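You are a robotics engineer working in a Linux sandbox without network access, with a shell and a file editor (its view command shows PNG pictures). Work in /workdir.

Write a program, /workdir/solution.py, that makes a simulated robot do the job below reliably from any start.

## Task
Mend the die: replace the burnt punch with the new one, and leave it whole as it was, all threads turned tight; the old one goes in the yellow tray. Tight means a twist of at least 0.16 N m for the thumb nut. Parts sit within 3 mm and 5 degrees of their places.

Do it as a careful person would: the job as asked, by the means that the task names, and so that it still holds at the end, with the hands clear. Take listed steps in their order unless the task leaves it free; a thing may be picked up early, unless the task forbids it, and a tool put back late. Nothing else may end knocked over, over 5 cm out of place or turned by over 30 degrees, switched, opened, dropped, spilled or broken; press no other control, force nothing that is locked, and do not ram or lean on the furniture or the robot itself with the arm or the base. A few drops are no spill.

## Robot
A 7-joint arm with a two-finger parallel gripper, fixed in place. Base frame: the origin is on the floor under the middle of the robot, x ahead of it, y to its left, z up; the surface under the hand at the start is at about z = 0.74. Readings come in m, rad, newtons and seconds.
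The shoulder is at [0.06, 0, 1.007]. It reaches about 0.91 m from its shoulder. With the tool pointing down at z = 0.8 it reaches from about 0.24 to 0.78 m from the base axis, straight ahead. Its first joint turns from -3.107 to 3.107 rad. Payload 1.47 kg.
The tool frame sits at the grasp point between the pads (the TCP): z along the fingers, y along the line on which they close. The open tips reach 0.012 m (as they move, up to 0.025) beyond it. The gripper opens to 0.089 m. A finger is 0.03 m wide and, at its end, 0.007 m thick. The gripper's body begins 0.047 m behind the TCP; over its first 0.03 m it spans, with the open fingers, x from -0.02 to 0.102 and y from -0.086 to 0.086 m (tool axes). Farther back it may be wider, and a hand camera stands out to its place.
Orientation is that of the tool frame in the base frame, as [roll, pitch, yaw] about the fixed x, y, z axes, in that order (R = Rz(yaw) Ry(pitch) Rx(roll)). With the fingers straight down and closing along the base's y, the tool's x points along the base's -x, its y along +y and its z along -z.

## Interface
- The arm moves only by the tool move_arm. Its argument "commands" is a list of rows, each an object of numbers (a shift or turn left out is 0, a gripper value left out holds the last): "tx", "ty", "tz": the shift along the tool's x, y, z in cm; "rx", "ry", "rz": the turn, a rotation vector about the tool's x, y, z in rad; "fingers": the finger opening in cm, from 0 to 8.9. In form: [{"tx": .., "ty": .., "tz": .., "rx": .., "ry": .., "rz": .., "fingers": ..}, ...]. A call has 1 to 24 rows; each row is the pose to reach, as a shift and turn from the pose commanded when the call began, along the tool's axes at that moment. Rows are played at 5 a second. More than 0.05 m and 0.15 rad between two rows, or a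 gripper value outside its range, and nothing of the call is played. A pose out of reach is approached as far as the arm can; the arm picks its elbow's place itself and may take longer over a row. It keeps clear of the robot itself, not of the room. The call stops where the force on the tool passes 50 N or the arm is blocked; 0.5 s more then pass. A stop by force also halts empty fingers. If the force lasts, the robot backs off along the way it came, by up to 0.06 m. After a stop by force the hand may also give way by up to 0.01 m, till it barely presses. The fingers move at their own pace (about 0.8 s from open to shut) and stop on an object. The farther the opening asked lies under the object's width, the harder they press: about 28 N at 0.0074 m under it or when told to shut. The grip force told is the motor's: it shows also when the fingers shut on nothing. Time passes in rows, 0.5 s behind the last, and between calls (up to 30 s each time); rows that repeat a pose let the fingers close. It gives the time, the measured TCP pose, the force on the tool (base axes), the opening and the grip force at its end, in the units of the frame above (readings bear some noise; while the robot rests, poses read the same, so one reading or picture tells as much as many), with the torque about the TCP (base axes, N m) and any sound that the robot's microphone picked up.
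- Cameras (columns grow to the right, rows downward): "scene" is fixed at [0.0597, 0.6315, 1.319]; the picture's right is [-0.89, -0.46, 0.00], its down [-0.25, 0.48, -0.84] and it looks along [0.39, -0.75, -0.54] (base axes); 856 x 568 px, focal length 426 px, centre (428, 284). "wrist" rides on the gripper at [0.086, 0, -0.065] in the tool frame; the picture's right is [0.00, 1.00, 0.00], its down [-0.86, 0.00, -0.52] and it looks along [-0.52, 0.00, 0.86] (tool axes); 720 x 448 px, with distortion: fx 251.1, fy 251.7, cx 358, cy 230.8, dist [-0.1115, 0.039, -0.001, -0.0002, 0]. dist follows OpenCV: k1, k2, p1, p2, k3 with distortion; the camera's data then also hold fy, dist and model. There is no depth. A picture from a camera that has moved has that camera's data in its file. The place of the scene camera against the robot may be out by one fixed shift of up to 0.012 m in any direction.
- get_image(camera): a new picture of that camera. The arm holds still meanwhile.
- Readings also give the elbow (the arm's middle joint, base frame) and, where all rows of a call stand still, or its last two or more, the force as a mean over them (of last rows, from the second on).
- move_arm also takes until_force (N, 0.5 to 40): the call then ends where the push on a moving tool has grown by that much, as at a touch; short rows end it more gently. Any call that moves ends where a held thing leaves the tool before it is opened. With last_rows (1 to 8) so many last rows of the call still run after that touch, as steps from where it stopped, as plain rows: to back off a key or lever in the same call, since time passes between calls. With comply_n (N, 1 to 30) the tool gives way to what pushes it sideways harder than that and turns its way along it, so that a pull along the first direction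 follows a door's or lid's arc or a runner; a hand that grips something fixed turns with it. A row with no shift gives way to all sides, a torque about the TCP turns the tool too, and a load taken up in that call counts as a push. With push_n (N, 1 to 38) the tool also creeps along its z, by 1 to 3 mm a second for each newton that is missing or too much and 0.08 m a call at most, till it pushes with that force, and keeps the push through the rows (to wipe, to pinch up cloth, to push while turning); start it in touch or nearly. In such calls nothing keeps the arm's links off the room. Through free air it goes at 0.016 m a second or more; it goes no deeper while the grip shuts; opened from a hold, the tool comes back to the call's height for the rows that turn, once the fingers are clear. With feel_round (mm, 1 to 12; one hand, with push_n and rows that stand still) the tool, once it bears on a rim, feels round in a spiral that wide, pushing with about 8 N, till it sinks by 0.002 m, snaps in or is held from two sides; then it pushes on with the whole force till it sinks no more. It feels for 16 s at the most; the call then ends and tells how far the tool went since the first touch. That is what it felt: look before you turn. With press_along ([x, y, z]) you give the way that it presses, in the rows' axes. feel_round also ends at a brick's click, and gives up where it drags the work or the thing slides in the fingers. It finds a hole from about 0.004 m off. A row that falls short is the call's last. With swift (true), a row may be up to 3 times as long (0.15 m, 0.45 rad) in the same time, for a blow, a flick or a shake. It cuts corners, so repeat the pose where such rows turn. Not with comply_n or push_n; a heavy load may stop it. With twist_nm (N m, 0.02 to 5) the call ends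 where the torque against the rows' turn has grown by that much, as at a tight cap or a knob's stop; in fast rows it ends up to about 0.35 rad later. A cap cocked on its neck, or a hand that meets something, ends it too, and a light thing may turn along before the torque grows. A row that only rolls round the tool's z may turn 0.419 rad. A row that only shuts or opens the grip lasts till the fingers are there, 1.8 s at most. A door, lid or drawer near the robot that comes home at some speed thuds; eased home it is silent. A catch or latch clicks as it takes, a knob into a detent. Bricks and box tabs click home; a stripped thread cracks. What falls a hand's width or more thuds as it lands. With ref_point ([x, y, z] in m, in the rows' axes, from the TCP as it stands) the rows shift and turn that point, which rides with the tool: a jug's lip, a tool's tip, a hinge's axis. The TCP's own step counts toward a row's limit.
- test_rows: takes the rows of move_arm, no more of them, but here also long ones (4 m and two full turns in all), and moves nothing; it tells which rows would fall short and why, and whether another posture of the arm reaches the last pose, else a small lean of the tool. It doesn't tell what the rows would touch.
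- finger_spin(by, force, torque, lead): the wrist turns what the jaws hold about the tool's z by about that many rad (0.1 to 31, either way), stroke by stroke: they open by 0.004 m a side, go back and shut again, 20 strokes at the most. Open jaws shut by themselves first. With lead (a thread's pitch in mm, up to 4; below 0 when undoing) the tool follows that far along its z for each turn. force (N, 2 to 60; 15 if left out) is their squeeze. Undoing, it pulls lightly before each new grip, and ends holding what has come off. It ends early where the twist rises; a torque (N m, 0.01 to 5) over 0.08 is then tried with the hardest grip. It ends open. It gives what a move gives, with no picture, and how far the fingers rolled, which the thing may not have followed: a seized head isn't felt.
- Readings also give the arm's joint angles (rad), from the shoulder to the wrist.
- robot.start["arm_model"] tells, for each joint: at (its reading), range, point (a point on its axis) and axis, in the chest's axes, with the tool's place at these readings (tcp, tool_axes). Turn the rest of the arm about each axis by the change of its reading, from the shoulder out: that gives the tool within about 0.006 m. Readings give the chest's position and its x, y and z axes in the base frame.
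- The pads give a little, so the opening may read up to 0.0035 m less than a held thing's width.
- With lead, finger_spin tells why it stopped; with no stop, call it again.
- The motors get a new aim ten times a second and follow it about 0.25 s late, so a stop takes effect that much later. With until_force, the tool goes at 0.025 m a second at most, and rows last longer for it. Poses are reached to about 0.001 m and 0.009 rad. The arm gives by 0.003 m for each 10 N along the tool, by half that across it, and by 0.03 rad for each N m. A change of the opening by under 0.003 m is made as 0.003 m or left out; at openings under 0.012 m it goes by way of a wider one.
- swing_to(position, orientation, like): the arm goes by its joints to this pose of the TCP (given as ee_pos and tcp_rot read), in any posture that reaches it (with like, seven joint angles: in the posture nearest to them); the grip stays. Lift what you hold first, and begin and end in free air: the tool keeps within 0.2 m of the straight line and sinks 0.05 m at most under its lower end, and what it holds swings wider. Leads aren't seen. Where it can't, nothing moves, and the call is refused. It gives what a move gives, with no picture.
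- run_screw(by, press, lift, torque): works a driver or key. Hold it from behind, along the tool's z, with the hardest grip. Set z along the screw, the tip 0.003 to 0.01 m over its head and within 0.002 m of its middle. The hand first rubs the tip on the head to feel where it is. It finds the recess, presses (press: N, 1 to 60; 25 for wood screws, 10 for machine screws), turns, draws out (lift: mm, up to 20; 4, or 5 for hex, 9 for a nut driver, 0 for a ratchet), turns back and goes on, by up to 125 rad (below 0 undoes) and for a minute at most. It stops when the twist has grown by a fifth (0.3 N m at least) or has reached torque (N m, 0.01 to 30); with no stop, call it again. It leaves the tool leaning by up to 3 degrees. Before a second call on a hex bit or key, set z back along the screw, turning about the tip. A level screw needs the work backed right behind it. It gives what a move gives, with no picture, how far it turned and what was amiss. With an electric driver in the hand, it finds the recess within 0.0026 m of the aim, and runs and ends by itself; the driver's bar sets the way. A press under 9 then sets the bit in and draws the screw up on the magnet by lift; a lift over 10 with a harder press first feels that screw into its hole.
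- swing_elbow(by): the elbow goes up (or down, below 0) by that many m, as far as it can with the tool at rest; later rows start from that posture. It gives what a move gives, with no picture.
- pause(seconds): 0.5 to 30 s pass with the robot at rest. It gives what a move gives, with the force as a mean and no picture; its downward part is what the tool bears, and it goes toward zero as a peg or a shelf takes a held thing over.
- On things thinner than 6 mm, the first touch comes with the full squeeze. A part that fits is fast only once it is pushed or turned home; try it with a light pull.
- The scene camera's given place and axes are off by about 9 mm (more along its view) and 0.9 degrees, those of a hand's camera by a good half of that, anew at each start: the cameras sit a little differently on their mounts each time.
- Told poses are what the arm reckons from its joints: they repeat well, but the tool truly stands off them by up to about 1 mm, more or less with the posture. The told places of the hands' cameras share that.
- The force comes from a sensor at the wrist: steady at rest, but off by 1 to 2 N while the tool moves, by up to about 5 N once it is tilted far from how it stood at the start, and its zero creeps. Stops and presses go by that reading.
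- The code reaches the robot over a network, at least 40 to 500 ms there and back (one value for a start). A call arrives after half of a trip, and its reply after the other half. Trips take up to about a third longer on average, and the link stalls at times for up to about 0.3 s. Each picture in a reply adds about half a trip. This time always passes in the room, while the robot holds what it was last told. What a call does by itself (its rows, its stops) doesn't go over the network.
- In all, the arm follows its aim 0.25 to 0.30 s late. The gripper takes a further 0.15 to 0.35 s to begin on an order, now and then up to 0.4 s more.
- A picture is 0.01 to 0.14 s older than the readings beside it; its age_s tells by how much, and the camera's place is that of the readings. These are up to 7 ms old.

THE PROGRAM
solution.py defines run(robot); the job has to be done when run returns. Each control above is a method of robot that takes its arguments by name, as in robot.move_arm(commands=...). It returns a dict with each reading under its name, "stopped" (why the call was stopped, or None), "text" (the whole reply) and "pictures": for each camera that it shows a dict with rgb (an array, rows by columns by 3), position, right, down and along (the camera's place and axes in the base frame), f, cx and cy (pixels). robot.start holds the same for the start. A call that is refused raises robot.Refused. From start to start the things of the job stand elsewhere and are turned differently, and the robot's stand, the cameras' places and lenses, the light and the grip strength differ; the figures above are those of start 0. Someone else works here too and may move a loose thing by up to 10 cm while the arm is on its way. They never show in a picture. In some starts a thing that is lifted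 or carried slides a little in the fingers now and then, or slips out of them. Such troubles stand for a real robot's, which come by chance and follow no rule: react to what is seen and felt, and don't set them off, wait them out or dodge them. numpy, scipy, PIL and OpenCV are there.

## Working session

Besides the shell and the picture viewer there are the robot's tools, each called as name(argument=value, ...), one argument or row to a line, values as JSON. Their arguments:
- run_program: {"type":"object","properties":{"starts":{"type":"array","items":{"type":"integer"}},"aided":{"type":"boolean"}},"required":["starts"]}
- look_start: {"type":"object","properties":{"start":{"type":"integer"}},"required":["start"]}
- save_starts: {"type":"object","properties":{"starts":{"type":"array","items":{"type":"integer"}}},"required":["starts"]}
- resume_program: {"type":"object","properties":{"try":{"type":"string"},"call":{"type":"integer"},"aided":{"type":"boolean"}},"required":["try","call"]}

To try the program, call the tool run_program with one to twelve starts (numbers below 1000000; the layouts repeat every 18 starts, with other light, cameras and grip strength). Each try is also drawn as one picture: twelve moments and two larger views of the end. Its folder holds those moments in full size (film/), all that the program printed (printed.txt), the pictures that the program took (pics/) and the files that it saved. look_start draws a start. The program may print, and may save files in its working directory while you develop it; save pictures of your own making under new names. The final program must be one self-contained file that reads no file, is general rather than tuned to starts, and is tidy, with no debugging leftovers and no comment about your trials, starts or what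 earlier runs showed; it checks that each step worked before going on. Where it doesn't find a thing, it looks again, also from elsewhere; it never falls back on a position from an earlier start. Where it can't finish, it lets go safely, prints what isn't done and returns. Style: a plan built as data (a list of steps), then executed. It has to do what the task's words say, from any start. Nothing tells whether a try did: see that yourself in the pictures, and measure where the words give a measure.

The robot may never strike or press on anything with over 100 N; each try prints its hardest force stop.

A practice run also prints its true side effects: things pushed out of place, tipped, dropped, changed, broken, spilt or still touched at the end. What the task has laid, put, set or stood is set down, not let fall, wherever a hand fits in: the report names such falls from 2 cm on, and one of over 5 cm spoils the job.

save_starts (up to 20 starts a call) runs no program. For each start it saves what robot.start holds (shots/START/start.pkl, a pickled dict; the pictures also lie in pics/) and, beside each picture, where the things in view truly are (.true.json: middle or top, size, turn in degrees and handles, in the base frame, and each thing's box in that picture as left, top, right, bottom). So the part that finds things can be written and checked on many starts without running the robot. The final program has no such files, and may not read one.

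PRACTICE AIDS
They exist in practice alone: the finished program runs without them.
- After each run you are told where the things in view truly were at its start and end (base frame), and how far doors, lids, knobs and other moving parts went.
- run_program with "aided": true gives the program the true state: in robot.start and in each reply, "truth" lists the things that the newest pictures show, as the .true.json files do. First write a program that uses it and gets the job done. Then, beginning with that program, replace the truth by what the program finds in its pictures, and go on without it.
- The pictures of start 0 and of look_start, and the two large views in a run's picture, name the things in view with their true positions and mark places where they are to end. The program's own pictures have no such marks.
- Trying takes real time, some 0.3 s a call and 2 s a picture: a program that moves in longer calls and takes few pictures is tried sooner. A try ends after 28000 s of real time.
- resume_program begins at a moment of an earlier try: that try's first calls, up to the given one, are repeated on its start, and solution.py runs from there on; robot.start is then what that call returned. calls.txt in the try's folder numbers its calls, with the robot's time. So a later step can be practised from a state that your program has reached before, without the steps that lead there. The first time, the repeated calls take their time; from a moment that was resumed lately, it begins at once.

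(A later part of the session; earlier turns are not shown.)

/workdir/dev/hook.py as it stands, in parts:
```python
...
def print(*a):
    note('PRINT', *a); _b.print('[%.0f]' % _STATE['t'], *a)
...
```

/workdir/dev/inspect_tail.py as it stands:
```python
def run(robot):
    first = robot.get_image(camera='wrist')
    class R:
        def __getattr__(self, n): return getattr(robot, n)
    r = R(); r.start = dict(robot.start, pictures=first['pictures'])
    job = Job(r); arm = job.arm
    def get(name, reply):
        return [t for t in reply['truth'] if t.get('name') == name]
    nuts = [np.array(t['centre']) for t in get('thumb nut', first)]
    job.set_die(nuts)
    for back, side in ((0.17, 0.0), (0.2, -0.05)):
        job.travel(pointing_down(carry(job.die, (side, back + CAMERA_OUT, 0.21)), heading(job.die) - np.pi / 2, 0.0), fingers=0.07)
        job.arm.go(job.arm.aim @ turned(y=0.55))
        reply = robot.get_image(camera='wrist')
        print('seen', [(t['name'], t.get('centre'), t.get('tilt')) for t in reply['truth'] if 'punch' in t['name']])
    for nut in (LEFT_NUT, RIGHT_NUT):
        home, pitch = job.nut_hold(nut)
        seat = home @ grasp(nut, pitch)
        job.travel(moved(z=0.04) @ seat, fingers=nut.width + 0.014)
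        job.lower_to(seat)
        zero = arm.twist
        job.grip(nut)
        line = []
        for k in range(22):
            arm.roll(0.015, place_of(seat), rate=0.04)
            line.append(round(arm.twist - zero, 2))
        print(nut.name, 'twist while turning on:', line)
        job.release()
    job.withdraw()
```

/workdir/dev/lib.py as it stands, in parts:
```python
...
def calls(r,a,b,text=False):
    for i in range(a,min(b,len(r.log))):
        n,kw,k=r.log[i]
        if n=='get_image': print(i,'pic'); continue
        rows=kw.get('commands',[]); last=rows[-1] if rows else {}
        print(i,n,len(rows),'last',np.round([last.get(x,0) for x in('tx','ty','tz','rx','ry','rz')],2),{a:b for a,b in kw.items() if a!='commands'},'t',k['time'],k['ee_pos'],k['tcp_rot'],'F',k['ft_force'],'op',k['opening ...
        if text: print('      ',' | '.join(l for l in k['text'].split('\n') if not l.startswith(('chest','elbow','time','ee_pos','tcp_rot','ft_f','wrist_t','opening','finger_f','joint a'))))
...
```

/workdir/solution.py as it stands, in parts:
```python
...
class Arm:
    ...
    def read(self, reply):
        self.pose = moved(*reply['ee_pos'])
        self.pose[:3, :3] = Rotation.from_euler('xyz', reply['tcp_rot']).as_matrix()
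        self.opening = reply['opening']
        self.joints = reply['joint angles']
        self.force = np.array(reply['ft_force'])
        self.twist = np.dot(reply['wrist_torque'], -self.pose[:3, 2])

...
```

run_program(
  starts=[1801,27183,31416,48271,65537,104729,224737,350377,479909,611953,746773,882377],
  aided=false,
)

```text
start 1801: the program ran to its end; ended at 1138 s after 461 calls; force stops 0; side effects: none; picture: runs/039_start1801/film.png
truly, at the start (base frame, m): flange pilot middle [0.71, 0.04, 0.775], turned -90.0 degrees; punch plate middle [0.71, 0.04, 0.832], turned -90.0 degrees; black backing bar middle [0.71, 0.04, 0.862], turned -90.0 degrees; blue top plate middle [0.71, 0.04, 0.874], turned -90.0 degrees; silver punch middle [0.71, 0.086, 0.828], turned -90.0 degrees; new punch middle [0.783, -0.155, 0.769], turned -48.0 degrees; die anvil middle [0.71, 0.086, 0.771], turned -90.0 degrees; die spring middle [0.71, 0.128, 0.797], turned -90.0 degrees; die anvil middle [0.71, -0.006, 0.771], turned -90.0 degrees; die spring middle [0.71, -0.048, 0.797], turned -90.0 degrees; thumb nut middle [0.71, 0.128, 0.891], turned -90.0 degrees; thumb nut middle [0.71, -0.048, 0.891], turned -90.0 degrees; burnt punch middle [0.71, -0.006, 0.828], turned -90.0 degrees; yellow tray top [0.645, 0.259, 0.744], turned -66.0 degrees
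truly, at the end (base frame, m): flange pilot middle [0.71, 0.04, 0.775], turned -90.0 degrees; punch plate middle [0.71, 0.04, 0.832], turned -90.0 degrees; black backing bar middle [0.71, 0.041, 0.862], turned -90.0 degrees; blue top plate middle [0.71, 0.04, 0.874], turned -90.0 degrees; silver punch middle [0.71, 0.086, 0.828], turned -90.0 degrees; new punch middle [0.711, -0.006, 0.828], turned 42.0 degrees; die anvil middle [0.71, 0.086, 0.771], turned -90.0 degrees; die spring middle [0.71, 0.128, 0.797], turned -90.0 degrees; die anvil middle [0.71, -0.006, 0.771], turned -90.0 degrees; die spring middle [0.71, -0.048, 0.797], turned -90.0 degrees; thumb nut middle [0.71, 0.128, 0.891], turned -111.0 degrees; thumb nut middle [0.71, -0.048, 0.891], turned -35.0 degrees; burnt punch middle [0.645, 0.259, 0.773], turned -10.0 degrees; yellow tray top [0.645, 0.259, 0.744], turned -66.0 degrees; yellow tray middle [0.645, 0.259, 0.757], turned -66.0 degrees
take off the top plate: the top plate slipped out of the fingers
take off the top plate: the top plate slipped out of the fingers
The die is mended.

start 27183: the program ran to its end; ended at 1281 s after 531 calls; force stops 0; side effects: none; picture: runs/039_start27183/film.png
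truly, at the start (base frame, m): flange pilot middle [0.66, 0.19, 0.775], turned -90.0 degrees; punch plate middle [0.66, 0.19, 0.832], turned -90.0 degrees; black backing bar middle [0.66, 0.19, 0.862], turned -90.0 degrees; blue top plate middle [0.66, 0.19, 0.874], turned -90.0 degrees; silver punch middle [0.66, 0.236, 0.828], turned -90.0 degrees; new punch middle [0.539, -0.019, 0.769], turned -37.0 degrees; die anvil middle [0.66, 0.236, 0.771], turned -90.0 degrees; die spring middle [0.66, 0.278, 0.797], turned -90.0 degrees; die anvil middle [0.66, 0.144, 0.771], turned -90.0 degrees; die spring middle [0.66, 0.102, 0.797], turned -90.0 degrees; thumb nut middle [0.66, 0.278, 0.891], turned -90.0 degrees; thumb nut middle [0.66, 0.102, 0.891], turned -90.0 degrees; burnt punch middle [0.66, 0.144, 0.828], turned -90.0 degrees; yellow tray top [0.598, 0.428, 0.744], turned -97.0 degrees
truly, at the end (base frame, m): flange pilot middle [0.66, 0.19, 0.775], turned -90.0 degrees; punch plate middle [0.66, 0.19, 0.832], turned -90.0 degrees; black backing bar middle [0.66, 0.19, 0.862], turned -90.0 degrees; blue top plate middle [0.66, 0.19, 0.874], turned -90.0 degrees; silver punch middle [0.66, 0.236, 0.828], turned -90.0 degrees; new punch middle [0.66, 0.145, 0.828], turned 53.0 degrees; die anvil middle [0.66, 0.236, 0.771], turned -90.0 degrees; die spring middle [0.66, 0.278, 0.797], turned -90.0 degrees; die anvil middle [0.66, 0.144, 0.771], turned -90.0 degrees; die spring middle [0.66, 0.102, 0.797], turned -90.0 degrees; thumb nut middle [0.66, 0.278, 0.891], turned -111.0 degrees; thumb nut middle [0.66, 0.102, 0.891], turned 23.0 degrees; burnt punch middle [0.597, 0.428, 0.773], turned -73.0 degrees; yellow tray top [0.598, 0.428, 0.744],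 turned -97.0 degrees; yellow tray middle [0.598, 0.428, 0.757], turned -97.0 degrees; leaflet middle [0.904, 0.294, 0.873], turned -91.0 degrees
take off the right thumb nut: the right thumb nut slipped out of the fingers
take off the right thumb nut: the right thumb nut slipped out of the fingers
start the left thumb nut: the left thumb nut is not where it was
The die is mended.

start 31416: the program ran to its end; ended at 1026 s after 452 calls; force stops 0; side effects: none; picture: runs/039_start31416/film.png
truly, at the start (base frame, m): flange pilot middle [0.601, -0.403, 0.775], turned -135.0 degrees; punch plate middle [0.601, -0.403, 0.832], turned -135.0 degrees; black backing bar middle [0.601, -0.403, 0.862], turned -135.0 degrees; blue top plate middle [0.601, -0.403, 0.874], turned -135.0 degrees; silver punch middle [0.633, -0.371, 0.828], turned -135.0 degrees; new punch middle [0.471, -0.408, 0.769], turned 11.0 degrees; die anvil middle [0.633, -0.371, 0.771], turned -135.0 degrees; die spring middle [0.663, -0.341, 0.797], turned -135.0 degrees; die anvil middle [0.568, -0.436, 0.771], turned -135.0 degrees; die spring middle [0.539, -0.465, 0.797], turned -135.0 degrees; thumb nut middle [0.663, -0.341, 0.891], turned -135.0 degrees; thumb nut middle [0.539, -0.465, 0.891], turned -135.0 degrees; burnt punch middle [0.568, -0.436, 0.828], turned -135.0 degrees; yellow tray top [0.827, -0.279, 0.744], turned -137.0 degrees
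truly, at the end (base frame, m): flange pilot middle [0.601, -0.403, 0.775], turned -135.0 degrees; punch plate middle [0.601, -0.403, 0.832], turned -135.0 degrees; black backing bar middle [0.601, -0.404, 0.862], turned -135.0 degrees; blue top plate middle [0.6, -0.404, 0.874], turned -135.0 degrees; silver punch middle [0.633, -0.371, 0.828], turned -135.0 degrees; new punch middle [0.569, -0.436, 0.828], turned -34.0 degrees; die anvil middle [0.633, -0.371, 0.771], turned -135.0 degrees; die spring middle [0.663, -0.341, 0.797], turned -135.0 degrees; die anvil middle [0.568, -0.436, 0.771], turned -135.0 degrees; die spring middle [0.539, -0.465, 0.797], turned -135.0 degrees; thumb nut middle [0.663, -0.341, 0.891], turned -141.0 degrees; thumb nut middle [0.539, -0.465, 0.891], turned -88.0 degrees; burnt punch middle [0.82, -0.271, 0.773], turned -25.0 degrees; yellow tray top [0.827, -0.279, 0.744], turned -137.0 degrees; yellow tray middle [0.827, -0.279, 0.757], turned -137.0 degrees; leaflet middle [0.847, -0.542, 0.873], turned -135.0 degrees
start the right thumb nut: the right thumb nut slipped out of the fingers
start the right thumb nut: the arm was stopped on its way
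The die is mended.

start 48271: the program ran to its end; ended at 1061 s after 449 calls; force stops 0; side effects: none; picture: runs/039_start48271/film.png
truly, at the start (base frame, m): flange pilot middle [0.66, 0.29, 0.775], turned -90.0 degrees; punch plate middle [0.66, 0.29, 0.832], turned -90.0 degrees; black backing bar middle [0.66, 0.29, 0.862], turned -90.0 degrees; blue top plate middle [0.66, 0.29, 0.874], turned -90.0 degrees; silver punch middle [0.66, 0.336, 0.828], turned -90.0 degrees; new punch middle [0.671, 0.076, 0.769], turned 135.0 degrees; die anvil middle [0.66, 0.336, 0.771], turned -90.0 degrees; die spring middle [0.66, 0.378, 0.797], turned -90.0 degrees; die anvil middle [0.66, 0.244, 0.771], turned -90.0 degrees; die spring middle [0.66, 0.202, 0.797], turned -90.0 degrees; thumb nut middle [0.66, 0.378, 0.891], turned -90.0 degrees; thumb nut middle [0.66, 0.202, 0.891], turned -90.0 degrees; burnt punch middle [0.66, 0.244, 0.828], turned -90.0 degrees; yellow tray top [0.648, 0.573, 0.744], turned -105.0 degrees; tape measure middle [0.46, 0.07, 0.773], turned -91.0 degrees; yellow tray middle [0.648, 0.573, 0.757], turned -105.0 degrees
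truly, at the end (base frame, m): flange pilot middle [0.66, 0.29, 0.775], turned -90.0 degrees; punch plate middle [0.66, 0.29, 0.832], turned -90.0 degrees; black backing bar middle [0.66, 0.29, 0.862], turned -90.0 degrees; blue top plate middle [0.661, 0.289, 0.874], turned -90.0 degrees; die anvil middle [0.66, 0.336, 0.771], turned -90.0 degrees; die spring middle [0.66, 0.378, 0.797], turned -90.0 degrees; die anvil middle [0.66, 0.244, 0.771], turned -90.0 degrees; die spring middle [0.66, 0.202, 0.797], turned -90.0 degrees; thumb nut middle [0.66, 0.378, 0.891], turned -151.0 degrees; thumb nut middle [0.66, 0.202, 0.891], turned -26.0 degrees; burnt punch middle [0.641, 0.549, 0.773], turned 44.0 degrees; yellow tray top [0.648, 0.573, 0.744], turned -105.0 degrees; yellow tray middle [0.648, 0.573, 0.757], turned -105.0 degrees
turn the left thumb nut tight: the left thumb nut does not get tight
The die is mended.

start 65537: the program ran to its end; ended at 981 s after 455 calls; force stops 0; side effects: none; picture: runs/039_start65537/film.png
truly, at the start (base frame, m): flange pilot middle [0.61, 0.24, 0.775], turned -90.0 degrees; punch plate middle [0.61, 0.24, 0.832], turned -90.0 degrees; black backing bar middle [0.61, 0.24, 0.862], turned -90.0 degrees; blue top plate middle [0.61, 0.24, 0.874], turned -90.0 degrees; silver punch middle [0.61, 0.286, 0.828], turned -90.0 degrees; new punch middle [0.551, 0.189, 0.769], turned -37.0 degrees; die anvil middle [0.61, 0.286, 0.771], turned -90.0 degrees; die spring middle [0.61, 0.328, 0.797], turned -90.0 degrees; die anvil middle [0.61, 0.194, 0.771], turned -90.0 degrees; die spring middle [0.61, 0.152, 0.797], turned -90.0 degrees; thumb nut middle [0.61, 0.328, 0.891], turned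 -90.0 degrees; thumb nut middle [0.61, 0.152, 0.891], turned -90.0 degrees; burnt punch middle [0.61, 0.194, 0.828], turned -90.0 degrees; yellow tray top [0.554, 0.482, 0.744], turned -125.0 degrees; tape measure middle [0.41, 0.02, 0.773], turned -91.0 degrees; green solenoid valve middle [0.54, -0.175, 0.765], turned -88.0 degrees
truly, at the end (base frame, m): flange pilot middle [0.61, 0.24, 0.775], turned -90.0 degrees; punch plate middle [0.61, 0.24, 0.832], turned -90.0 degrees; black backing bar middle [0.61, 0.24, 0.862], turned -90.0 degrees; blue top plate middle [0.61, 0.24, 0.874], turned -90.0 degrees; die spring middle [0.61, 0.328, 0.797], turned -90.0 degrees; die spring middle [0.61, 0.152, 0.797], turned -90.0 degrees; thumb nut middle [0.61, 0.328, 0.891], turned -110.0 degrees; thumb nut middle [0.61, 0.152, 0.891], turned -29.0 degrees; burnt punch middle [0.553, 0.482, 0.773], turned -67.0 degrees; yellow tray top [0.554, 0.482, 0.744], turned -125.0 degrees; yellow tray middle [0.554, 0.482, 0.757], turned -125.0 degrees
take off the backing bar: the backing bar slipped out of the fingers
The die is mended.

start 104729: the program ran to its end; ended at 1001 s after 433 calls; force stops 0; side effects: none; picture: runs/039_start104729/film.png
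truly, at the start (base frame, m): flange pilot middle [0.601, -0.403, 0.775], turned -135.0 degrees; punch plate middle [0.601, -0.403, 0.832], turned -135.0 degrees; black backing bar middle [0.601, -0.403, 0.862], turned -135.0 degrees; blue top plate middle [0.601, -0.403, 0.874], turned -135.0 degrees; silver punch middle [0.633, -0.371, 0.828], turned -135.0 degrees; new punch middle [0.546, -0.592, 0.769], turned 6.0 degrees; die anvil middle [0.633, -0.371, 0.771], turned -135.0 degrees; die spring middle [0.663, -0.341, 0.797], turned -135.0 degrees; die anvil middle [0.568, -0.436, 0.771], turned -135.0 degrees; die spring middle [0.539, -0.465, 0.797], turned -135.0 degrees; thumb nut middle [0.663, -0.341, 0.891], turned -135.0 degrees; thumb nut middle [0.539, -0.465, 0.891], turned -135.0 degrees; burnt punch middle [0.568, -0.436, 0.828], turned -135.0 degrees; yellow tray top [0.726, -0.206, 0.744], turned -128.0 degrees; tape measure middle [0.304, -0.417, 0.773], turned -136.0 degrees
truly, at the end (base frame, m): flange pilot middle [0.601, -0.403, 0.775], turned -135.0 degrees; punch plate middle [0.601, -0.403, 0.832], turned -135.0 degrees; black backing bar middle [0.6, -0.404, 0.862], turned -135.0 degrees; blue top plate middle [0.601, -0.404, 0.874], turned -135.0 degrees; silver punch middle [0.633, -0.371, 0.828], turned -135.0 degrees; new punch middle [0.568, -0.436, 0.828], turned -84.0 degrees; die anvil middle [0.633, -0.371, 0.771], turned -135.0 degrees; die spring middle [0.663, -0.341, 0.797], turned -135.0 degrees; die anvil middle [0.568, -0.436, 0.771], turned -135.0 degrees; die spring middle [0.539, -0.465, 0.797], turned -135.0 degrees; thumb nut middle [0.663, -0.341, 0.891], turned -154.0 degrees; thumb nut middle [0.539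, -0.465, 0.891], turned -76.0 degrees; burnt punch middle [0.726, -0.206, 0.773], turned -129.0 degrees; yellow tray top [0.726, -0.206, 0.744], turned -128.0 degrees; yellow tray middle [0.726, -0.206, 0.757], turned -128.0 degrees
The die is mended.

start 224737: the program ran to its end; ended at 1002 s after 430 calls; force stops 0; side effects: none; picture: runs/039_start224737/film.png
truly, at the start (base frame, m): flange pilot middle [0.66, 0.14, 0.775], turned -90.0 degrees; punch plate middle [0.66, 0.14, 0.832], turned -90.0 degrees; black backing bar middle [0.66, 0.14, 0.862], turned -90.0 degrees; blue top plate middle [0.66, 0.14, 0.874], turned -90.0 degrees; silver punch middle [0.66, 0.186, 0.828], turned -90.0 degrees; new punch middle [0.549, -0.085, 0.769], turned 109.0 degrees; die anvil middle [0.66, 0.186, 0.771], turned -90.0 degrees; die spring middle [0.66, 0.228, 0.797], turned -90.0 degrees; die anvil middle [0.66, 0.094, 0.771], turned -90.0 degrees; die spring middle [0.66, 0.052, 0.797], turned -90.0 degrees; thumb nut middle [0.66, 0.228, 0.891], turned -90.0 degrees; thumb nut middle [0.66, 0.052, 0.891], turned -90.0 degrees; burnt punch middle [0.66, 0.094, 0.828], turned -90.0 degrees; yellow tray top [0.691, 0.388, 0.744], turned -92.0 degrees; tape measure middle [0.46, -0.08, 0.773], turned -91.0 degrees; green solenoid valve middle [0.59, -0.275, 0.765], turned -88.0 degrees
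truly, at the end (base frame, m): flange pilot middle [0.66, 0.14, 0.775], turned -90.0 degrees; punch plate middle [0.66, 0.14, 0.832], turned -90.0 degrees; black backing bar middle [0.66, 0.14, 0.862], turned -90.0 degrees; blue top plate middle [0.66, 0.14, 0.874], turned -90.0 degrees; silver punch middle [0.66, 0.186, 0.828], turned -90.0 degrees; new punch middle [0.661, 0.094, 0.828], turned 109.0 degrees; die anvil middle [0.66, 0.186, 0.771], turned -90.0 degrees; die spring middle [0.66, 0.228, 0.797], turned -90.0 degrees; die anvil middle [0.66, 0.094, 0.771], turned -90.0 degrees; die spring middle [0.66, 0.052, 0.797], turned -90.0 degrees; thumb nut middle [0.66, 0.228, 0.891], turned -103.0 degrees; thumb nut middle [0.66, 0.052, 0.891], turned -106.0 degrees; burnt punch middle [0.678, 0.388, 0.773], turned -114.0 degrees; yellow tray top [0.691, 0.388, 0.744], turned -92.0 degrees; yellow tray middle [0.691, 0.388, 0.757], turned -92.0 degrees; leaflet middle [0.884, 0.111, 0.873], turned -86.0 degrees
The die is mended.

start 350377: the program ran to its end; ended at 952 s after 429 calls; force stops 0; side effects: none; picture: runs/039_start350377/film.png
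truly, at the start (base frame, m): flange pilot middle [0.66, 0.14, 0.775], turned -90.0 degrees; punch plate middle [0.66, 0.14, 0.832], turned -90.0 degrees; black backing bar middle [0.66, 0.14, 0.862], turned -90.0 degrees; blue top plate middle [0.66, 0.14, 0.874], turned -90.0 degrees; silver punch middle [0.66, 0.186, 0.828], turned -90.0 degrees; new punch middle [0.549, -0.085, 0.769], turned 109.0 degrees; die anvil middle [0.66, 0.186, 0.771], turned -90.0 degrees; die spring middle [0.66, 0.228, 0.797], turned -90.0 degrees; die anvil middle [0.66, 0.094, 0.771], turned -90.0 degrees; thumb nut middle [0.66, 0.228, 0.891], turned -90.0 degrees; burnt punch middle [0.66, 0.094, 0.828], turned -90.0 degrees; yellow tray top [0.691, 0.388, 0.744], turned -92.0 degrees
truly, at the end (base frame, m): punch plate middle [0.66, 0.14, 0.832], turned -90.0 degrees; black backing bar middle [0.661, 0.141, 0.862], turned -90.0 degrees; blue top plate middle [0.661, 0.141, 0.874], turned -90.0 degrees; die spring middle [0.66, 0.228, 0.797], turned -90.0 degrees; thumb nut middle [0.66, 0.228, 0.891], turned -104.0 degrees; thumb nut middle [0.66, 0.052, 0.891], turned -107.0 degrees; burnt punch middle [0.68, 0.389, 0.773], turned -131.0 degrees; yellow tray middle [0.691, 0.388, 0.757], turned -92.0 degrees; leaflet middle [0.884, 0.111, 0.873], turned -86.0 degrees
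The die is mended.

start 479909: the program ran to its end; ended at 1066 s after 452 calls; force stops 0; side effects: none; picture: runs/039_start479909/film.png
truly, at the start (base frame, m): flange pilot middle [0.61, 0.24, 0.775], turned -90.0 degrees; punch plate middle [0.61, 0.24, 0.832], turned -90.0 degrees; black backing bar middle [0.61, 0.24, 0.862], turned -90.0 degrees; blue top plate middle [0.61, 0.24, 0.874], turned -90.0 degrees; silver punch middle [0.61, 0.286, 0.828], turned -90.0 degrees; new punch middle [0.529, 0.066, 0.769], turned 151.0 degrees; die anvil middle [0.61, 0.286, 0.771], turned -90.0 degrees; die spring middle [0.61, 0.328, 0.797], turned -90.0 degrees; die anvil middle [0.61, 0.194, 0.771], turned -90.0 degrees; die spring middle [0.61, 0.152, 0.797], turned -90.0 degrees; thumb nut middle [0.61, 0.328, 0.891], turned -90.0 degrees; thumb nut middle [0.61, 0.152, 0.891], turned -90.0 degrees; burnt punch middle [0.61, 0.194, 0.828], turned -90.0 degrees; yellow tray top [0.62, 0.464, 0.744], turned -99.0 degrees; tape measure middle [0.41, 0.02, 0.773], turned -91.0 degrees; green solenoid valve middle [0.54, -0.175, 0.765], turned -88.0 degrees
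truly, at the end (base frame, m): flange pilot middle [0.61, 0.24, 0.775], turned -90.0 degrees; punch plate middle [0.61, 0.24, 0.832], turned -90.0 degrees; black backing bar middle [0.611, 0.24, 0.862], turned -90.0 degrees; blue top plate middle [0.611, 0.24, 0.874], turned -90.0 degrees; silver punch middle [0.61, 0.286, 0.828], turned -90.0 degrees; new punch middle [0.611, 0.195, 0.828], turned 106.0 degrees; die anvil middle [0.61, 0.286, 0.771], turned -90.0 degrees; die spring middle [0.61, 0.328, 0.797], turned -90.0 degrees; die anvil middle [0.61, 0.194, 0.771], turned -90.0 degrees; die spring middle [0.61, 0.152, 0.797], turned -90.0 degrees; thumb nut middle [0.61, 0.328, 0.891], turned -111.0 degrees; thumb nut middle [0.61, 0.152, 0.891], turned -106.0 degrees; burnt punch middle [0.616, 0.44, 0.773], turned -72.0 degrees; yellow tray top [0.62, 0.464, 0.744], turned -99.0 degrees; yellow tray middle [0.62, 0.464, 0.757], turned -99.0 degrees; leaflet middle [0.815, 0.144, 0.873], turned -80.0 degrees
put the backing bar back: the backing bar slipped out of the fingers
The die is mended.

start 611953: the program ran to its end; ended at 1168 s after 481 calls; force stops 0; side effects: none; picture: runs/039_start611953/film.png
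truly, at the start (base frame, m): flange pilot middle [0.66, 0.14, 0.775], turned -90.0 degrees; punch plate middle [0.66, 0.14, 0.832], turned -90.0 degrees; black backing bar middle [0.66, 0.14, 0.862], turned -90.0 degrees; blue top plate middle [0.66, 0.14, 0.874], turned -90.0 degrees; silver punch middle [0.66, 0.186, 0.828], turned -90.0 degrees; new punch middle [0.549, -0.085, 0.769], turned 109.0 degrees; die anvil middle [0.66, 0.186, 0.771], turned -90.0 degrees; die spring middle [0.66, 0.228, 0.797], turned -90.0 degrees; die anvil middle [0.66, 0.094, 0.771], turned -90.0 degrees; die spring middle [0.66, 0.052, 0.797], turned -90.0 degrees; thumb nut middle [0.66, 0.228, 0.891], turned -90.0 degrees; thumb nut middle [0.66, 0.052, 0.891], turned -90.0 degrees; burnt punch middle [0.66, 0.094, 0.828], turned -90.0 degrees; yellow tray top [0.691, 0.388, 0.744], turned -92.0 degrees; tape measure middle [0.46, -0.08, 0.773], turned -91.0 degrees
truly, at the end (base frame, m): flange pilot middle [0.66, 0.14, 0.775], turned -90.0 degrees; punch plate middle [0.66, 0.14, 0.832], turned -90.0 degrees; black backing bar middle [0.66, 0.141, 0.862], turned -90.0 degrees; blue top plate middle [0.66, 0.14, 0.874], turned -90.0 degrees; silver punch middle [0.66, 0.186, 0.828], turned -90.0 degrees; new punch middle [0.661, 0.094, 0.828], turned 109.0 degrees; die anvil middle [0.66, 0.186, 0.771], turned -90.0 degrees; die spring middle [0.66, 0.228, 0.797], turned -90.0 degrees; die anvil middle [0.66, 0.094, 0.771], turned -90.0 degrees; die spring middle [0.66, 0.052, 0.797], turned -90.0 degrees; thumb nut middle [0.66, 0.228, 0.891], turned -105.0 degrees; thumb nut middle [0.66, 0.052, 0.891], turned -39.0 degrees; burnt punch middle [0.679, 0.389, 0.773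], turned -131.0 degrees; yellow tray top [0.691, 0.388, 0.744], turned -92.0 degrees; yellow tray middle [0.691, 0.388, 0.757], turned -92.0 degrees; leaflet middle [0.884, 0.111, 0.873], turned -86.0 degrees
put the top plate back: the top plate did not go home
The die is mended.

start 746773: the program ran to its end; ended at 1114 s after 429 calls; force stops 0; side effects: none; picture: runs/039_start746773/film.png
truly, at the start (base frame, m): flange pilot middle [0.66, 0.14, 0.775], turned -90.0 degrees; punch plate middle [0.66, 0.14, 0.832], turned -90.0 degrees; black backing bar middle [0.66, 0.14, 0.862], turned -90.0 degrees; blue top plate middle [0.66, 0.14, 0.874], turned -90.0 degrees; silver punch middle [0.66, 0.186, 0.828], turned -90.0 degrees; new punch middle [0.549, -0.086, 0.769], turned 109.0 degrees; die anvil middle [0.66, 0.186, 0.771], turned -90.0 degrees; die spring middle [0.66, 0.228, 0.797], turned -90.0 degrees; die anvil middle [0.66, 0.094, 0.771], turned -90.0 degrees; die spring middle [0.66, 0.052, 0.797], turned -90.0 degrees; thumb nut middle [0.66, 0.228, 0.891], turned -90.0 degrees; thumb nut middle [0.66, 0.052, 0.891], turned -90.0 degrees; burnt punch middle [0.66, 0.094, 0.828], turned -90.0 degrees; yellow tray top [0.691, 0.388, 0.744], turned -92.0 degrees; tape measure middle [0.46, -0.08, 0.773], turned -91.0 degrees; green solenoid valve middle [0.59, -0.275, 0.765], turned -88.0 degrees
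truly, at the end (base frame, m): flange pilot middle [0.66, 0.14, 0.775], turned -90.0 degrees; punch plate middle [0.66, 0.14, 0.832], turned -90.0 degrees; black backing bar middle [0.66, 0.14, 0.862], turned -90.0 degrees; blue top plate middle [0.66, 0.139, 0.874], turned -90.0 degrees; silver punch middle [0.66, 0.186, 0.828], turned -90.0 degrees; new punch middle [0.66, 0.094, 0.828], turned -161.0 degrees; die anvil middle [0.66, 0.186, 0.771], turned -90.0 degrees; die spring middle [0.66, 0.228, 0.797], turned -90.0 degrees; die anvil middle [0.66, 0.094, 0.771], turned -90.0 degrees; die spring middle [0.66, 0.052, 0.797], turned -90.0 degrees; thumb nut middle [0.66, 0.228, 0.891], turned -105.0 degrees; thumb nut middle [0.66, 0.052, 0.891], turned -108.0 degrees; burnt punch middle [0.679, 0.388, 0.773], turned -131.0 degrees; yellow tray top [0.691, 0.388, 0.744], turned -92.0 degrees; yellow tray middle [0.691, 0.388, 0.757], turned -92.0 degrees; leaflet middle [0.884, 0.111, 0.873], turned -86.0 degrees
The die is mended.

start 882377: the program ran to its end; ended at 1003 s after 446 calls; force stops 0; side effects: none; picture: runs/039_start882377/film.png
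truly, at the start (base frame, m): flange pilot middle [0.61, 0.24, 0.775], turned -90.0 degrees; punch plate middle [0.61, 0.24, 0.832], turned -90.0 degrees; black backing bar middle [0.61, 0.24, 0.862], turned -90.0 degrees; blue top plate middle [0.61, 0.24, 0.874], turned -90.0 degrees; silver punch middle [0.61, 0.286, 0.828], turned -90.0 degrees; new punch middle [0.551, 0.189, 0.769], turned -37.0 degrees; die anvil middle [0.61, 0.286, 0.771], turned -90.0 degrees; die spring middle [0.61, 0.328, 0.797], turned -90.0 degrees; die anvil middle [0.61, 0.194, 0.771], turned -90.0 degrees; die spring middle [0.61, 0.152, 0.797], turned -90.0 degrees; thumb nut middle [0.61, 0.328, 0.891], turned -90.0 degrees; thumb nut middle [0.61, 0.152, 0.891], turned -90.0 degrees; yellow tray top [0.554, 0.482, 0.744], turned -125.0 degrees; tape measure middle [0.41, 0.02, 0.773], turned -91.0 degrees; green solenoid valve middle [0.54, -0.175, 0.765], turned -88.0 degrees; blue solenoid valve middle [0.54, -0.245, 0.765], turned -93.0 degrees
truly, at the end (base frame, m): flange pilot middle [0.61, 0.24, 0.775], turned -90.0 degrees; punch plate middle [0.61, 0.24, 0.832], turned -90.0 degrees; black backing bar middle [0.611, 0.24, 0.862], turned -90.0 degrees; blue top plate middle [0.611, 0.241, 0.874], turned -90.0 degrees; silver punch middle [0.61, 0.286, 0.828], turned -90.0 degrees; die anvil middle [0.61, 0.286, 0.771], turned -90.0 degrees; die spring middle [0.61, 0.328, 0.797], turned -90.0 degrees; die anvil middle [0.61, 0.194, 0.771], turned -90.0 degrees; die spring middle [0.61, 0.152, 0.797], turned -90.0 degrees; thumb nut middle [0.61, 0.328, 0.891], turned -110.0 degrees; thumb nut middle [0.61, 0.152, 0.891], turned -32.0 degrees; burnt punch middle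 [0.554, 0.482, 0.773], turned -67.0 degrees; yellow tray top [0.554, 0.482, 0.744], turned -125.0 degrees; yellow tray middle [0.554, 0.482, 0.757], turned -125.0 degrees
take off the right thumb nut: the right thumb nut slipped out of the fingers
The die is mended.
```

```bash
cd /workdir; python - <<'E'
import re
for r in ('039_start31416','039_start48271','039_start611953'):
    L=[l.split() for l in open(f'runs/{r}/calls.txt')]
    L=[l for l in L if l and l[0].isdigit()]
    t=[float(l[1]) for l in L]
    out=[]
    for i,l in enumerate(L):
        if i<265: continue
        d=t[i]-t[i-1]
        out.append((f'[{l[0]}IMG]' if l[3]=='get_image' else f'{l[0]}:swing' if l[3]!='move_arm' else f'{d:.1f}'))
    print(r,' '.join(out)); print()
E
ls runs/039_start31416/pics/*wrist.png | xargs -n1 basename | tail -16 | tr '\n' ' '; echo; ls runs/039_start611953/pics/*wrist.png | xargs -n1 basename | tail -22 | tr '\n' ' '
```

```text
039_start31416 6.4 [267IMG] 1.5 2.7 [270IMG] 2.8 1.5 2.0 2.7 1.5 1.2 4.7 2.7 1.5 1.3 4.7 2.6 1.8 2.8 1.7 286:swing 3.3 [288IMG] 5.7 [290IMG] 5.7 1.8 6.3 [294IMG] 1.4 2.9 [297IMG] 1.8 1.5 1.5 4.7 1.4 2.3 1.5 3.7 2.1 1.5 1.9 1.2 4.8 4.6 2.3 1.3 2.3 1.6 3.7 1.7 3.4 1.4 3.7 1.5 3.4 1.7 4.0 1.5 3.3 1.4 4.5 1.4 3.4 1.7 4.0 1.5 3.4 1.7 5.3 1.5 2.6 1.4 6.7 1.5 2.4 1.7 2.9 1.4 1.7 1.6 1.5 1.5 1.5 1.4 1.5 1.3 2.7 1.2 2.8 1.3 2.9 [359IMG] 4.8 [361IMG] 5.7 1.7 6.3 [365IMG] 1.4 2.9 [368IMG] 1.8 1.5 0.5 2.1 4.6 1.7 [375IMG] 5.5 [377IMG] 2.5 5.5 [380IMG] 1.9 4.7 1.5 6.3 [385IMG] 1.5 2.9 [388IMG] 1.9 1.4 1.5 4.7 2.7 2.3 1.5 4.0 2.9 1.6 1.5 1.3 4.7 4.6 2.3 1.5 2.3 1.6 3.7 1.5 3.2 1.7 4.0 1.5 3.3 1.6 4.1 1.5 3.2 1.5 4.1 1.8 3.3 1.7 3.7 1.9 3.3 1.9 6.4 1.5 2.4 1.7 5.3 1.4 2.5 1.7 2.8 1.5 1.7 1.7 1.4 1.5 1.4 1.5 1.3 2.8 1.3 2.8 1.3 3.3 [449IMG] 2.2 [451IMG] 2.3

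039_start48271 6.5 [267IMG] 1.6 2.8 [270IMG] 2.6 1.6 2.2 2.7 1.6 1.4 4.8 2.5 1.6 1.8 281:swing 4.8 2.8 1.9 3.0 1.4 2.6 [288IMG] 5.7 [290IMG] 5.8 1.6 6.5 [294IMG] 1.6 3.0 [297IMG] 2.4 1.6 1.6 4.8 1.0 2.4 1.7 3.8 2.7 1.9 1.6 1.4 4.8 4.8 2.4 1.4 2.4 1.8 4.2 1.6 3.4 1.8 4.6 1.6 3.6 1.5 5.4 2.0 3.4 1.6 3.0 1.6 3.8 1.6 1.7 1.6 1.6 1.6 1.6 1.6 1.6 1.6 1.6 1.6 1.6 1.6 1.6 1.6 1.6 2.0 1.5 4.8 3.4 1.4 2.4 1.8 5.0 1.6 3.3 1.6 5.0 1.6 3.4 1.8 3.8 1.6 3.8 1.8 2.5 1.6 1.6 3.0 1.4 2.2 1.4 3.0 1.4 2.6 [376IMG] 5.8 [378IMG] 5.9 1.8 6.5 [382IMG] 1.7 2.8 [385IMG] 2.0 1.6 1.6 4.9 2.5 2.5 1.6 4.0 2.6 1.9 1.6 1.4 4.8 4.8 2.4 1.4 2.4 1.8 3.8 1.6 3.5 1.6 3.4 1.6 3.4 1.8 4.2 1.6 3.4 1.8 3.4 1.5 3.4 1.7 4.1 1.6 3.4 1.8 5.8 1.7 2.5 1.6 6.2 1.4 2.6 1.8 3.0 1.6 1.8 1.6 1.6 1.6 1.6 1.8 1.4 2.6 1.4 3.0 1.4 3.0 [446IMG] 2.4 [448IMG] 2.5

039_start611953 5.9 [267IMG] 7.8 6.6 [270IMG] 1.8 3.0 [273IMG] 2.8 1.6 2.7 277:swing 2.7 1.7 1.4 4.5 2.1 1.4 3.5 1.7 1.4 4.4 2.0 1.4 4.5 2.1 1.4 4.4 2.1 1.6 4.4 2.0 1.5 3.6 1.6 1.5 2.7 1.8 3.1 1.9 1.3 1.7 1.6 2.3 4.6 [311IMG] 5.2 [313IMG] 8.0 6.6 [316IMG] 1.7 3.0 [319IMG] 2.7 1.7 2.2 2.7 1.7 1.5 4.8 2.5 1.7 1.4 4.9 2.8 1.9 3.1 1.4 3.1 [336IMG] 5.7 [338IMG] 5.8 1.7 6.5 [342IMG] 1.7 2.9 [345IMG] 2.1 1.7 1.6 4.9 1.0 2.5 1.7 4.0 2.3 1.9 1.6 1.5 4.9 4.8 2.5 1.4 2.5 1.8 3.9 1.6 3.5 1.6 4.8 1.6 3.7 1.7 3.4 1.7 3.5 1.6 3.4 1.7 3.5 1.6 3.5 1.7 3.4 1.7 6.2 1.4 2.7 1.9 5.4 2.1 2.9 1.6 3.0 1.7 1.9 1.8 1.6 1.7 1.7 1.4 2.5 1.4 3.0 1.4 2.9 [405IMG] 5.9 407:swing 1.6 [409IMG] 6.1 1.6 6.5 [413IMG] 1.7 3.1 [416IMG] 2.1 1.6 1.7 4.8 2.7 2.5 1.7 3.4 2.3 1.8 1.6 1.9 429:swing 4.9 4.8 2.5 1.5 2.4 2.2 3.8 1.7 3.4 1.7 3.9 1.7 3.5 1.9 4.2 1.4 3.5 1.8 3.5 1.6 3.5 1.6 3.6 1.6 3.5 2.0 5.6 1.7 2.6 1.7 6.2 1.6 2.7 1.6 3.1 1.7 1.6 1.9 1.6 1.6 1.7 1.9 1.4 3.1 1.4 3.0 1.4 3.1 [478IMG] 2.4 [480IMG] 2.6

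315_wrist.png 334_wrist.png 336_wrist.png 341_wrist.png 344_wrist.png 410_wrist.png 412_wrist.png 416_wrist.png 419_wrist.png 426_wrist.png 429_wrist.png 432_wrist.png 437_wrist.png 440_wrist.png 504_wrist.png 506_wrist.png 
283_wrist.png 285_wrist.png 288_wrist.png 291_wrist.png 311_wrist.png 313_wrist.png 316_wrist.png 319_wrist.png 360_wrist.png 362_wrist.png 365_wrist.png 369_wrist.png 387_wrist.png 389_wrist.png 393_wrist.png 396_wrist.png 459_wrist.png 463_wrist.png 468_wrist.png 471_wrist.png 535_wrist.png 537_wrist.png 
```

```bash
cd /workdir; python - <<'E'
from PIL import Image, ImageDraw
def mont(r, ns, out):
    W=Image.new('RGB',(480*4,299*2))
    for i,n in enumerate(ns):
        f=f'runs/{r}/pics/{n}_wrist.png'
        im=Image.open(f).convert('RGB').resize((480,299)); ImageDraw.Draw(im).text((4,4),f.split('/')[-1],fill='white')
        W.paste(im,(480*(i%4),299*(i//4)))
    W.save(out)
mont('039_start31416',[410,412,416,419,426,429,432,440],'v/c31416.png')
mont('039_start611953',[311,313,316,319,360,362,365,369],'v/c611953.png')
E
```

```text
(no output)
```

View /workdir/v/c31416.png

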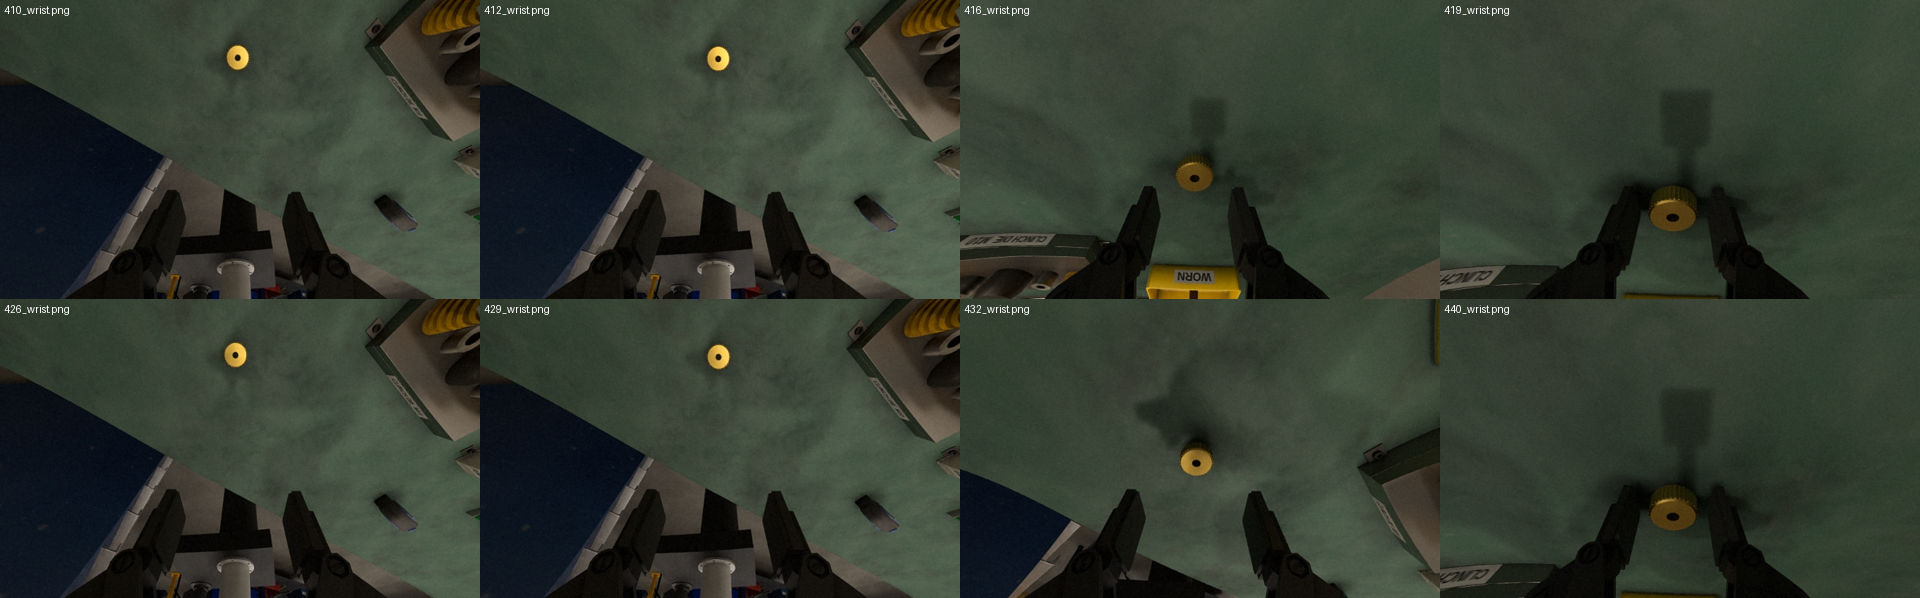

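View /workdir/v/c611953.png

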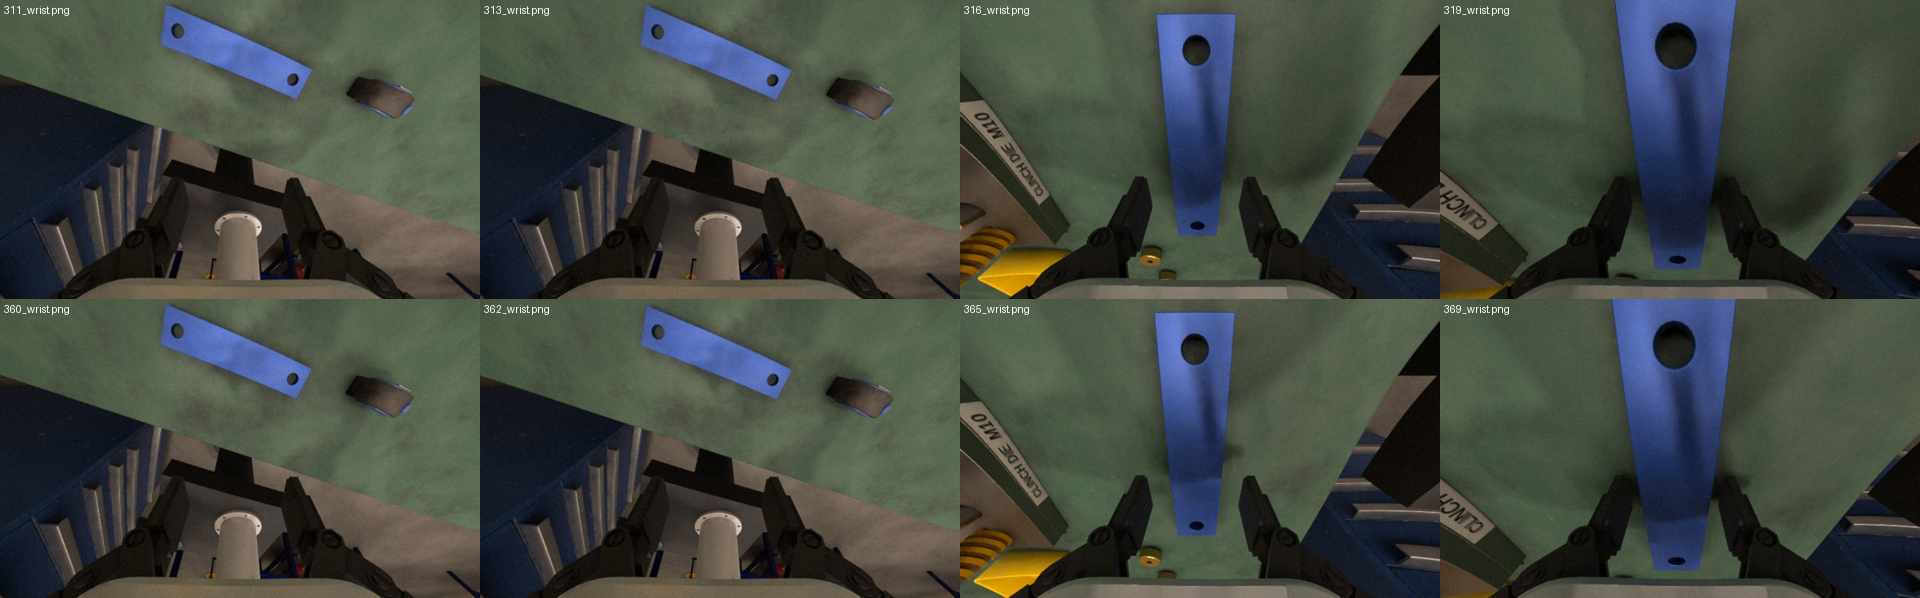

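```bash
cd /workdir; python - <<'E'
s=open('dev/inspect_tail.py').read()
s=s.replace("print(nut.name, 'twist while turning on:', line)","print(nut.name, 'highest twist at rest:', float(max(line)))")
s=s.replace("""    nuts = [np.array(t['centre']) for t in get('thumb nut', first)]
""","""    nuts = [np.array(t['centre']) for t in get('thumb nut', first)]
    print('nuts before', [(t['centre'], t['yaw']) for t in get('thumb nut', first)])
""")
open('dev/inspect_tail.py','w').write(s)
E
cat dev/src/*.py dev/inspect_tail.py > solution.py; python -m py_compile solution.py
```

```text
(no output)
```

resume_program(
  try="039_start48271",
  call=449,
  aided=true,
)

```text
start 48271: the program ran to its end; ended at 1142 s after 64 calls; force stops 0; side effects: none; picture: runs/040_start48271/film.png
truly, at the start (base frame, m): flange pilot middle [0.66, 0.29, 0.775], turned -90.0 degrees; punch plate middle [0.66, 0.29, 0.832], turned -90.0 degrees; black backing bar middle [0.66, 0.29, 0.862], turned -90.0 degrees; blue top plate middle [0.66, 0.29, 0.874], turned -90.0 degrees; silver punch middle [0.66, 0.336, 0.828], turned -90.0 degrees; new punch middle [0.671, 0.076, 0.769], turned 135.0 degrees; die anvil middle [0.66, 0.336, 0.771], turned -90.0 degrees; die spring middle [0.66, 0.378, 0.797], turned -90.0 degrees; die anvil middle [0.66, 0.244, 0.771], turned -90.0 degrees; die spring middle [0.66, 0.202, 0.797], turned -90.0 degrees; thumb nut middle [0.66, 0.378, 0.891], turned -90.0 degrees; thumb nut middle [0.66, 0.202, 0.891], turned -90.0 degrees; burnt punch middle [0.66, 0.244, 0.828], turned -90.0 degrees; yellow tray top [0.648, 0.573, 0.744], turned -105.0 degrees; tape measure middle [0.46, 0.07, 0.773], turned -91.0 degrees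; yellow tray middle [0.648, 0.573, 0.757], turned -105.0 degrees
truly, at the end (base frame, m): flange pilot middle [0.66, 0.29, 0.775], turned -90.0 degrees; punch plate middle [0.66, 0.29, 0.832], turned -90.0 degrees; black backing bar middle [0.66, 0.29, 0.862], turned -90.0 degrees; blue top plate middle [0.661, 0.289, 0.874], turned -90.0 degrees; die anvil middle [0.66, 0.336, 0.771], turned -90.0 degrees; die spring middle [0.66, 0.378, 0.797], turned -90.0 degrees; die anvil middle [0.66, 0.244, 0.771], turned -90.0 degrees; die spring middle [0.66, 0.202, 0.797], turned -90.0 degrees; thumb nut middle [0.66, 0.378, 0.891], turned -153.0 degrees; thumb nut middle [0.66, 0.202, 0.891], turned -31.0 degrees; burnt punch middle [0.641, 0.549, 0.773], turned 44.0 degrees; yellow tray top [0.648, 0.573, 0.744], turned -105.0 degrees; leaflet middle [0.919, 0.295, 0.873], turned -99.0 degrees; tape measure middle [0.46, 0.07, 0.773], turned -91.0 degrees; orange solenoid valve middle [0.7, -0.125, 0.765], turned -86.0 degrees; green solenoid valve middle [0.59, -0.125, 0.765], turned -88.0 degrees
nuts before [([0.66, 0.378, 0.891], -151.0), ([0.66, 0.202, 0.891], -26.0)]
seen [('punch plate', [0.66, 0.29, 0.832], 0), ('silver punch', [0.66, 0.336, 0.828], 0), ('new punch', [0.661, 0.244, 0.828], 0), ('burnt punch', [0.641, 0.549, 0.773], 0)]
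seen [('punch plate', [0.66, 0.29, 0.832], 0), ('silver punch', [0.66, 0.336, 0.828], 0), ('new punch', [0.661, 0.244, 0.828], 0), ('burnt punch', [0.641, 0.549, 0.773], 0)]
left thumb nut highest twist at rest: 0.33
right thumb nut highest twist at rest: 0.61
```

resume_program(
  try="039_start65537",
  call=455,
  aided=true,
)

```text
start 65537: the program ran to its end; ended at 1051 s after 64 calls; force stops 0; side effects: none; picture: runs/041_start65537/film.png
truly, at the start (base frame, m): flange pilot middle [0.61, 0.24, 0.775], turned -90.0 degrees; punch plate middle [0.61, 0.24, 0.832], turned -90.0 degrees; black backing bar middle [0.61, 0.24, 0.862], turned -90.0 degrees; blue top plate middle [0.61, 0.24, 0.874], turned -90.0 degrees; silver punch middle [0.61, 0.286, 0.828], turned -90.0 degrees; new punch middle [0.551, 0.189, 0.769], turned -37.0 degrees; die anvil middle [0.61, 0.286, 0.771], turned -90.0 degrees; die spring middle [0.61, 0.328, 0.797], turned -90.0 degrees; die anvil middle [0.61, 0.194, 0.771], turned -90.0 degrees; die spring middle [0.61, 0.152, 0.797], turned -90.0 degrees; thumb nut middle [0.61, 0.328, 0.891], turned -90.0 degrees; thumb nut middle [0.61, 0.152, 0.891], turned -90.0 degrees; burnt punch middle [0.61, 0.194, 0.828], turned -90.0 degrees; yellow tray top [0.554, 0.482, 0.744], turned -125.0 degrees; tape measure middle [0.41, 0.02, 0.773], turned -91.0 degrees; green solenoid valve middle [0.54, -0.175, 0.765], turned -88.0 degrees
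truly, at the end (base frame, m): flange pilot middle [0.61, 0.24, 0.775], turned -90.0 degrees; punch plate middle [0.61, 0.24, 0.832], turned -90.0 degrees; blue top plate middle [0.61, 0.24, 0.874], turned -90.0 degrees; die spring middle [0.61, 0.152, 0.797], turned -90.0 degrees; thumb nut middle [0.61, 0.328, 0.891], turned -112.0 degrees; thumb nut middle [0.61, 0.152, 0.891], turned -30.0 degrees; burnt punch middle [0.553, 0.482, 0.773], turned -67.0 degrees; yellow tray top [0.554, 0.482, 0.744], turned -125.0 degrees; leaflet middle [0.8, 0.125, 0.873], turned -90.0 degrees; tape measure middle [0.41, 0.02, 0.773], turned -91.0 degrees; orange solenoid valve middle [0.65, -0.175, 0.765], turned -86.0 degrees; green solenoid valve middle [0.54, -0.175, 0.765], turned -88.0 degrees
nuts before [([0.61, 0.328, 0.891], -110.0), ([0.61, 0.152, 0.891], -29.0)]
seen [('punch plate', [0.61, 0.24, 0.832], 0), ('silver punch', [0.61, 0.286, 0.828], 0), ('new punch', [0.611, 0.194, 0.828], 0), ('burnt punch', [0.553, 0.482, 0.773], 0)]
seen [('punch plate', [0.61, 0.24, 0.832], 0), ('silver punch', [0.61, 0.286, 0.828], 0), ('new punch', [0.611, 0.194, 0.828], 0), ('burnt punch', [0.553, 0.482, 0.773], 0)]
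left thumb nut highest twist at rest: 0.58
right thumb nut highest twist at rest: 0.55
```

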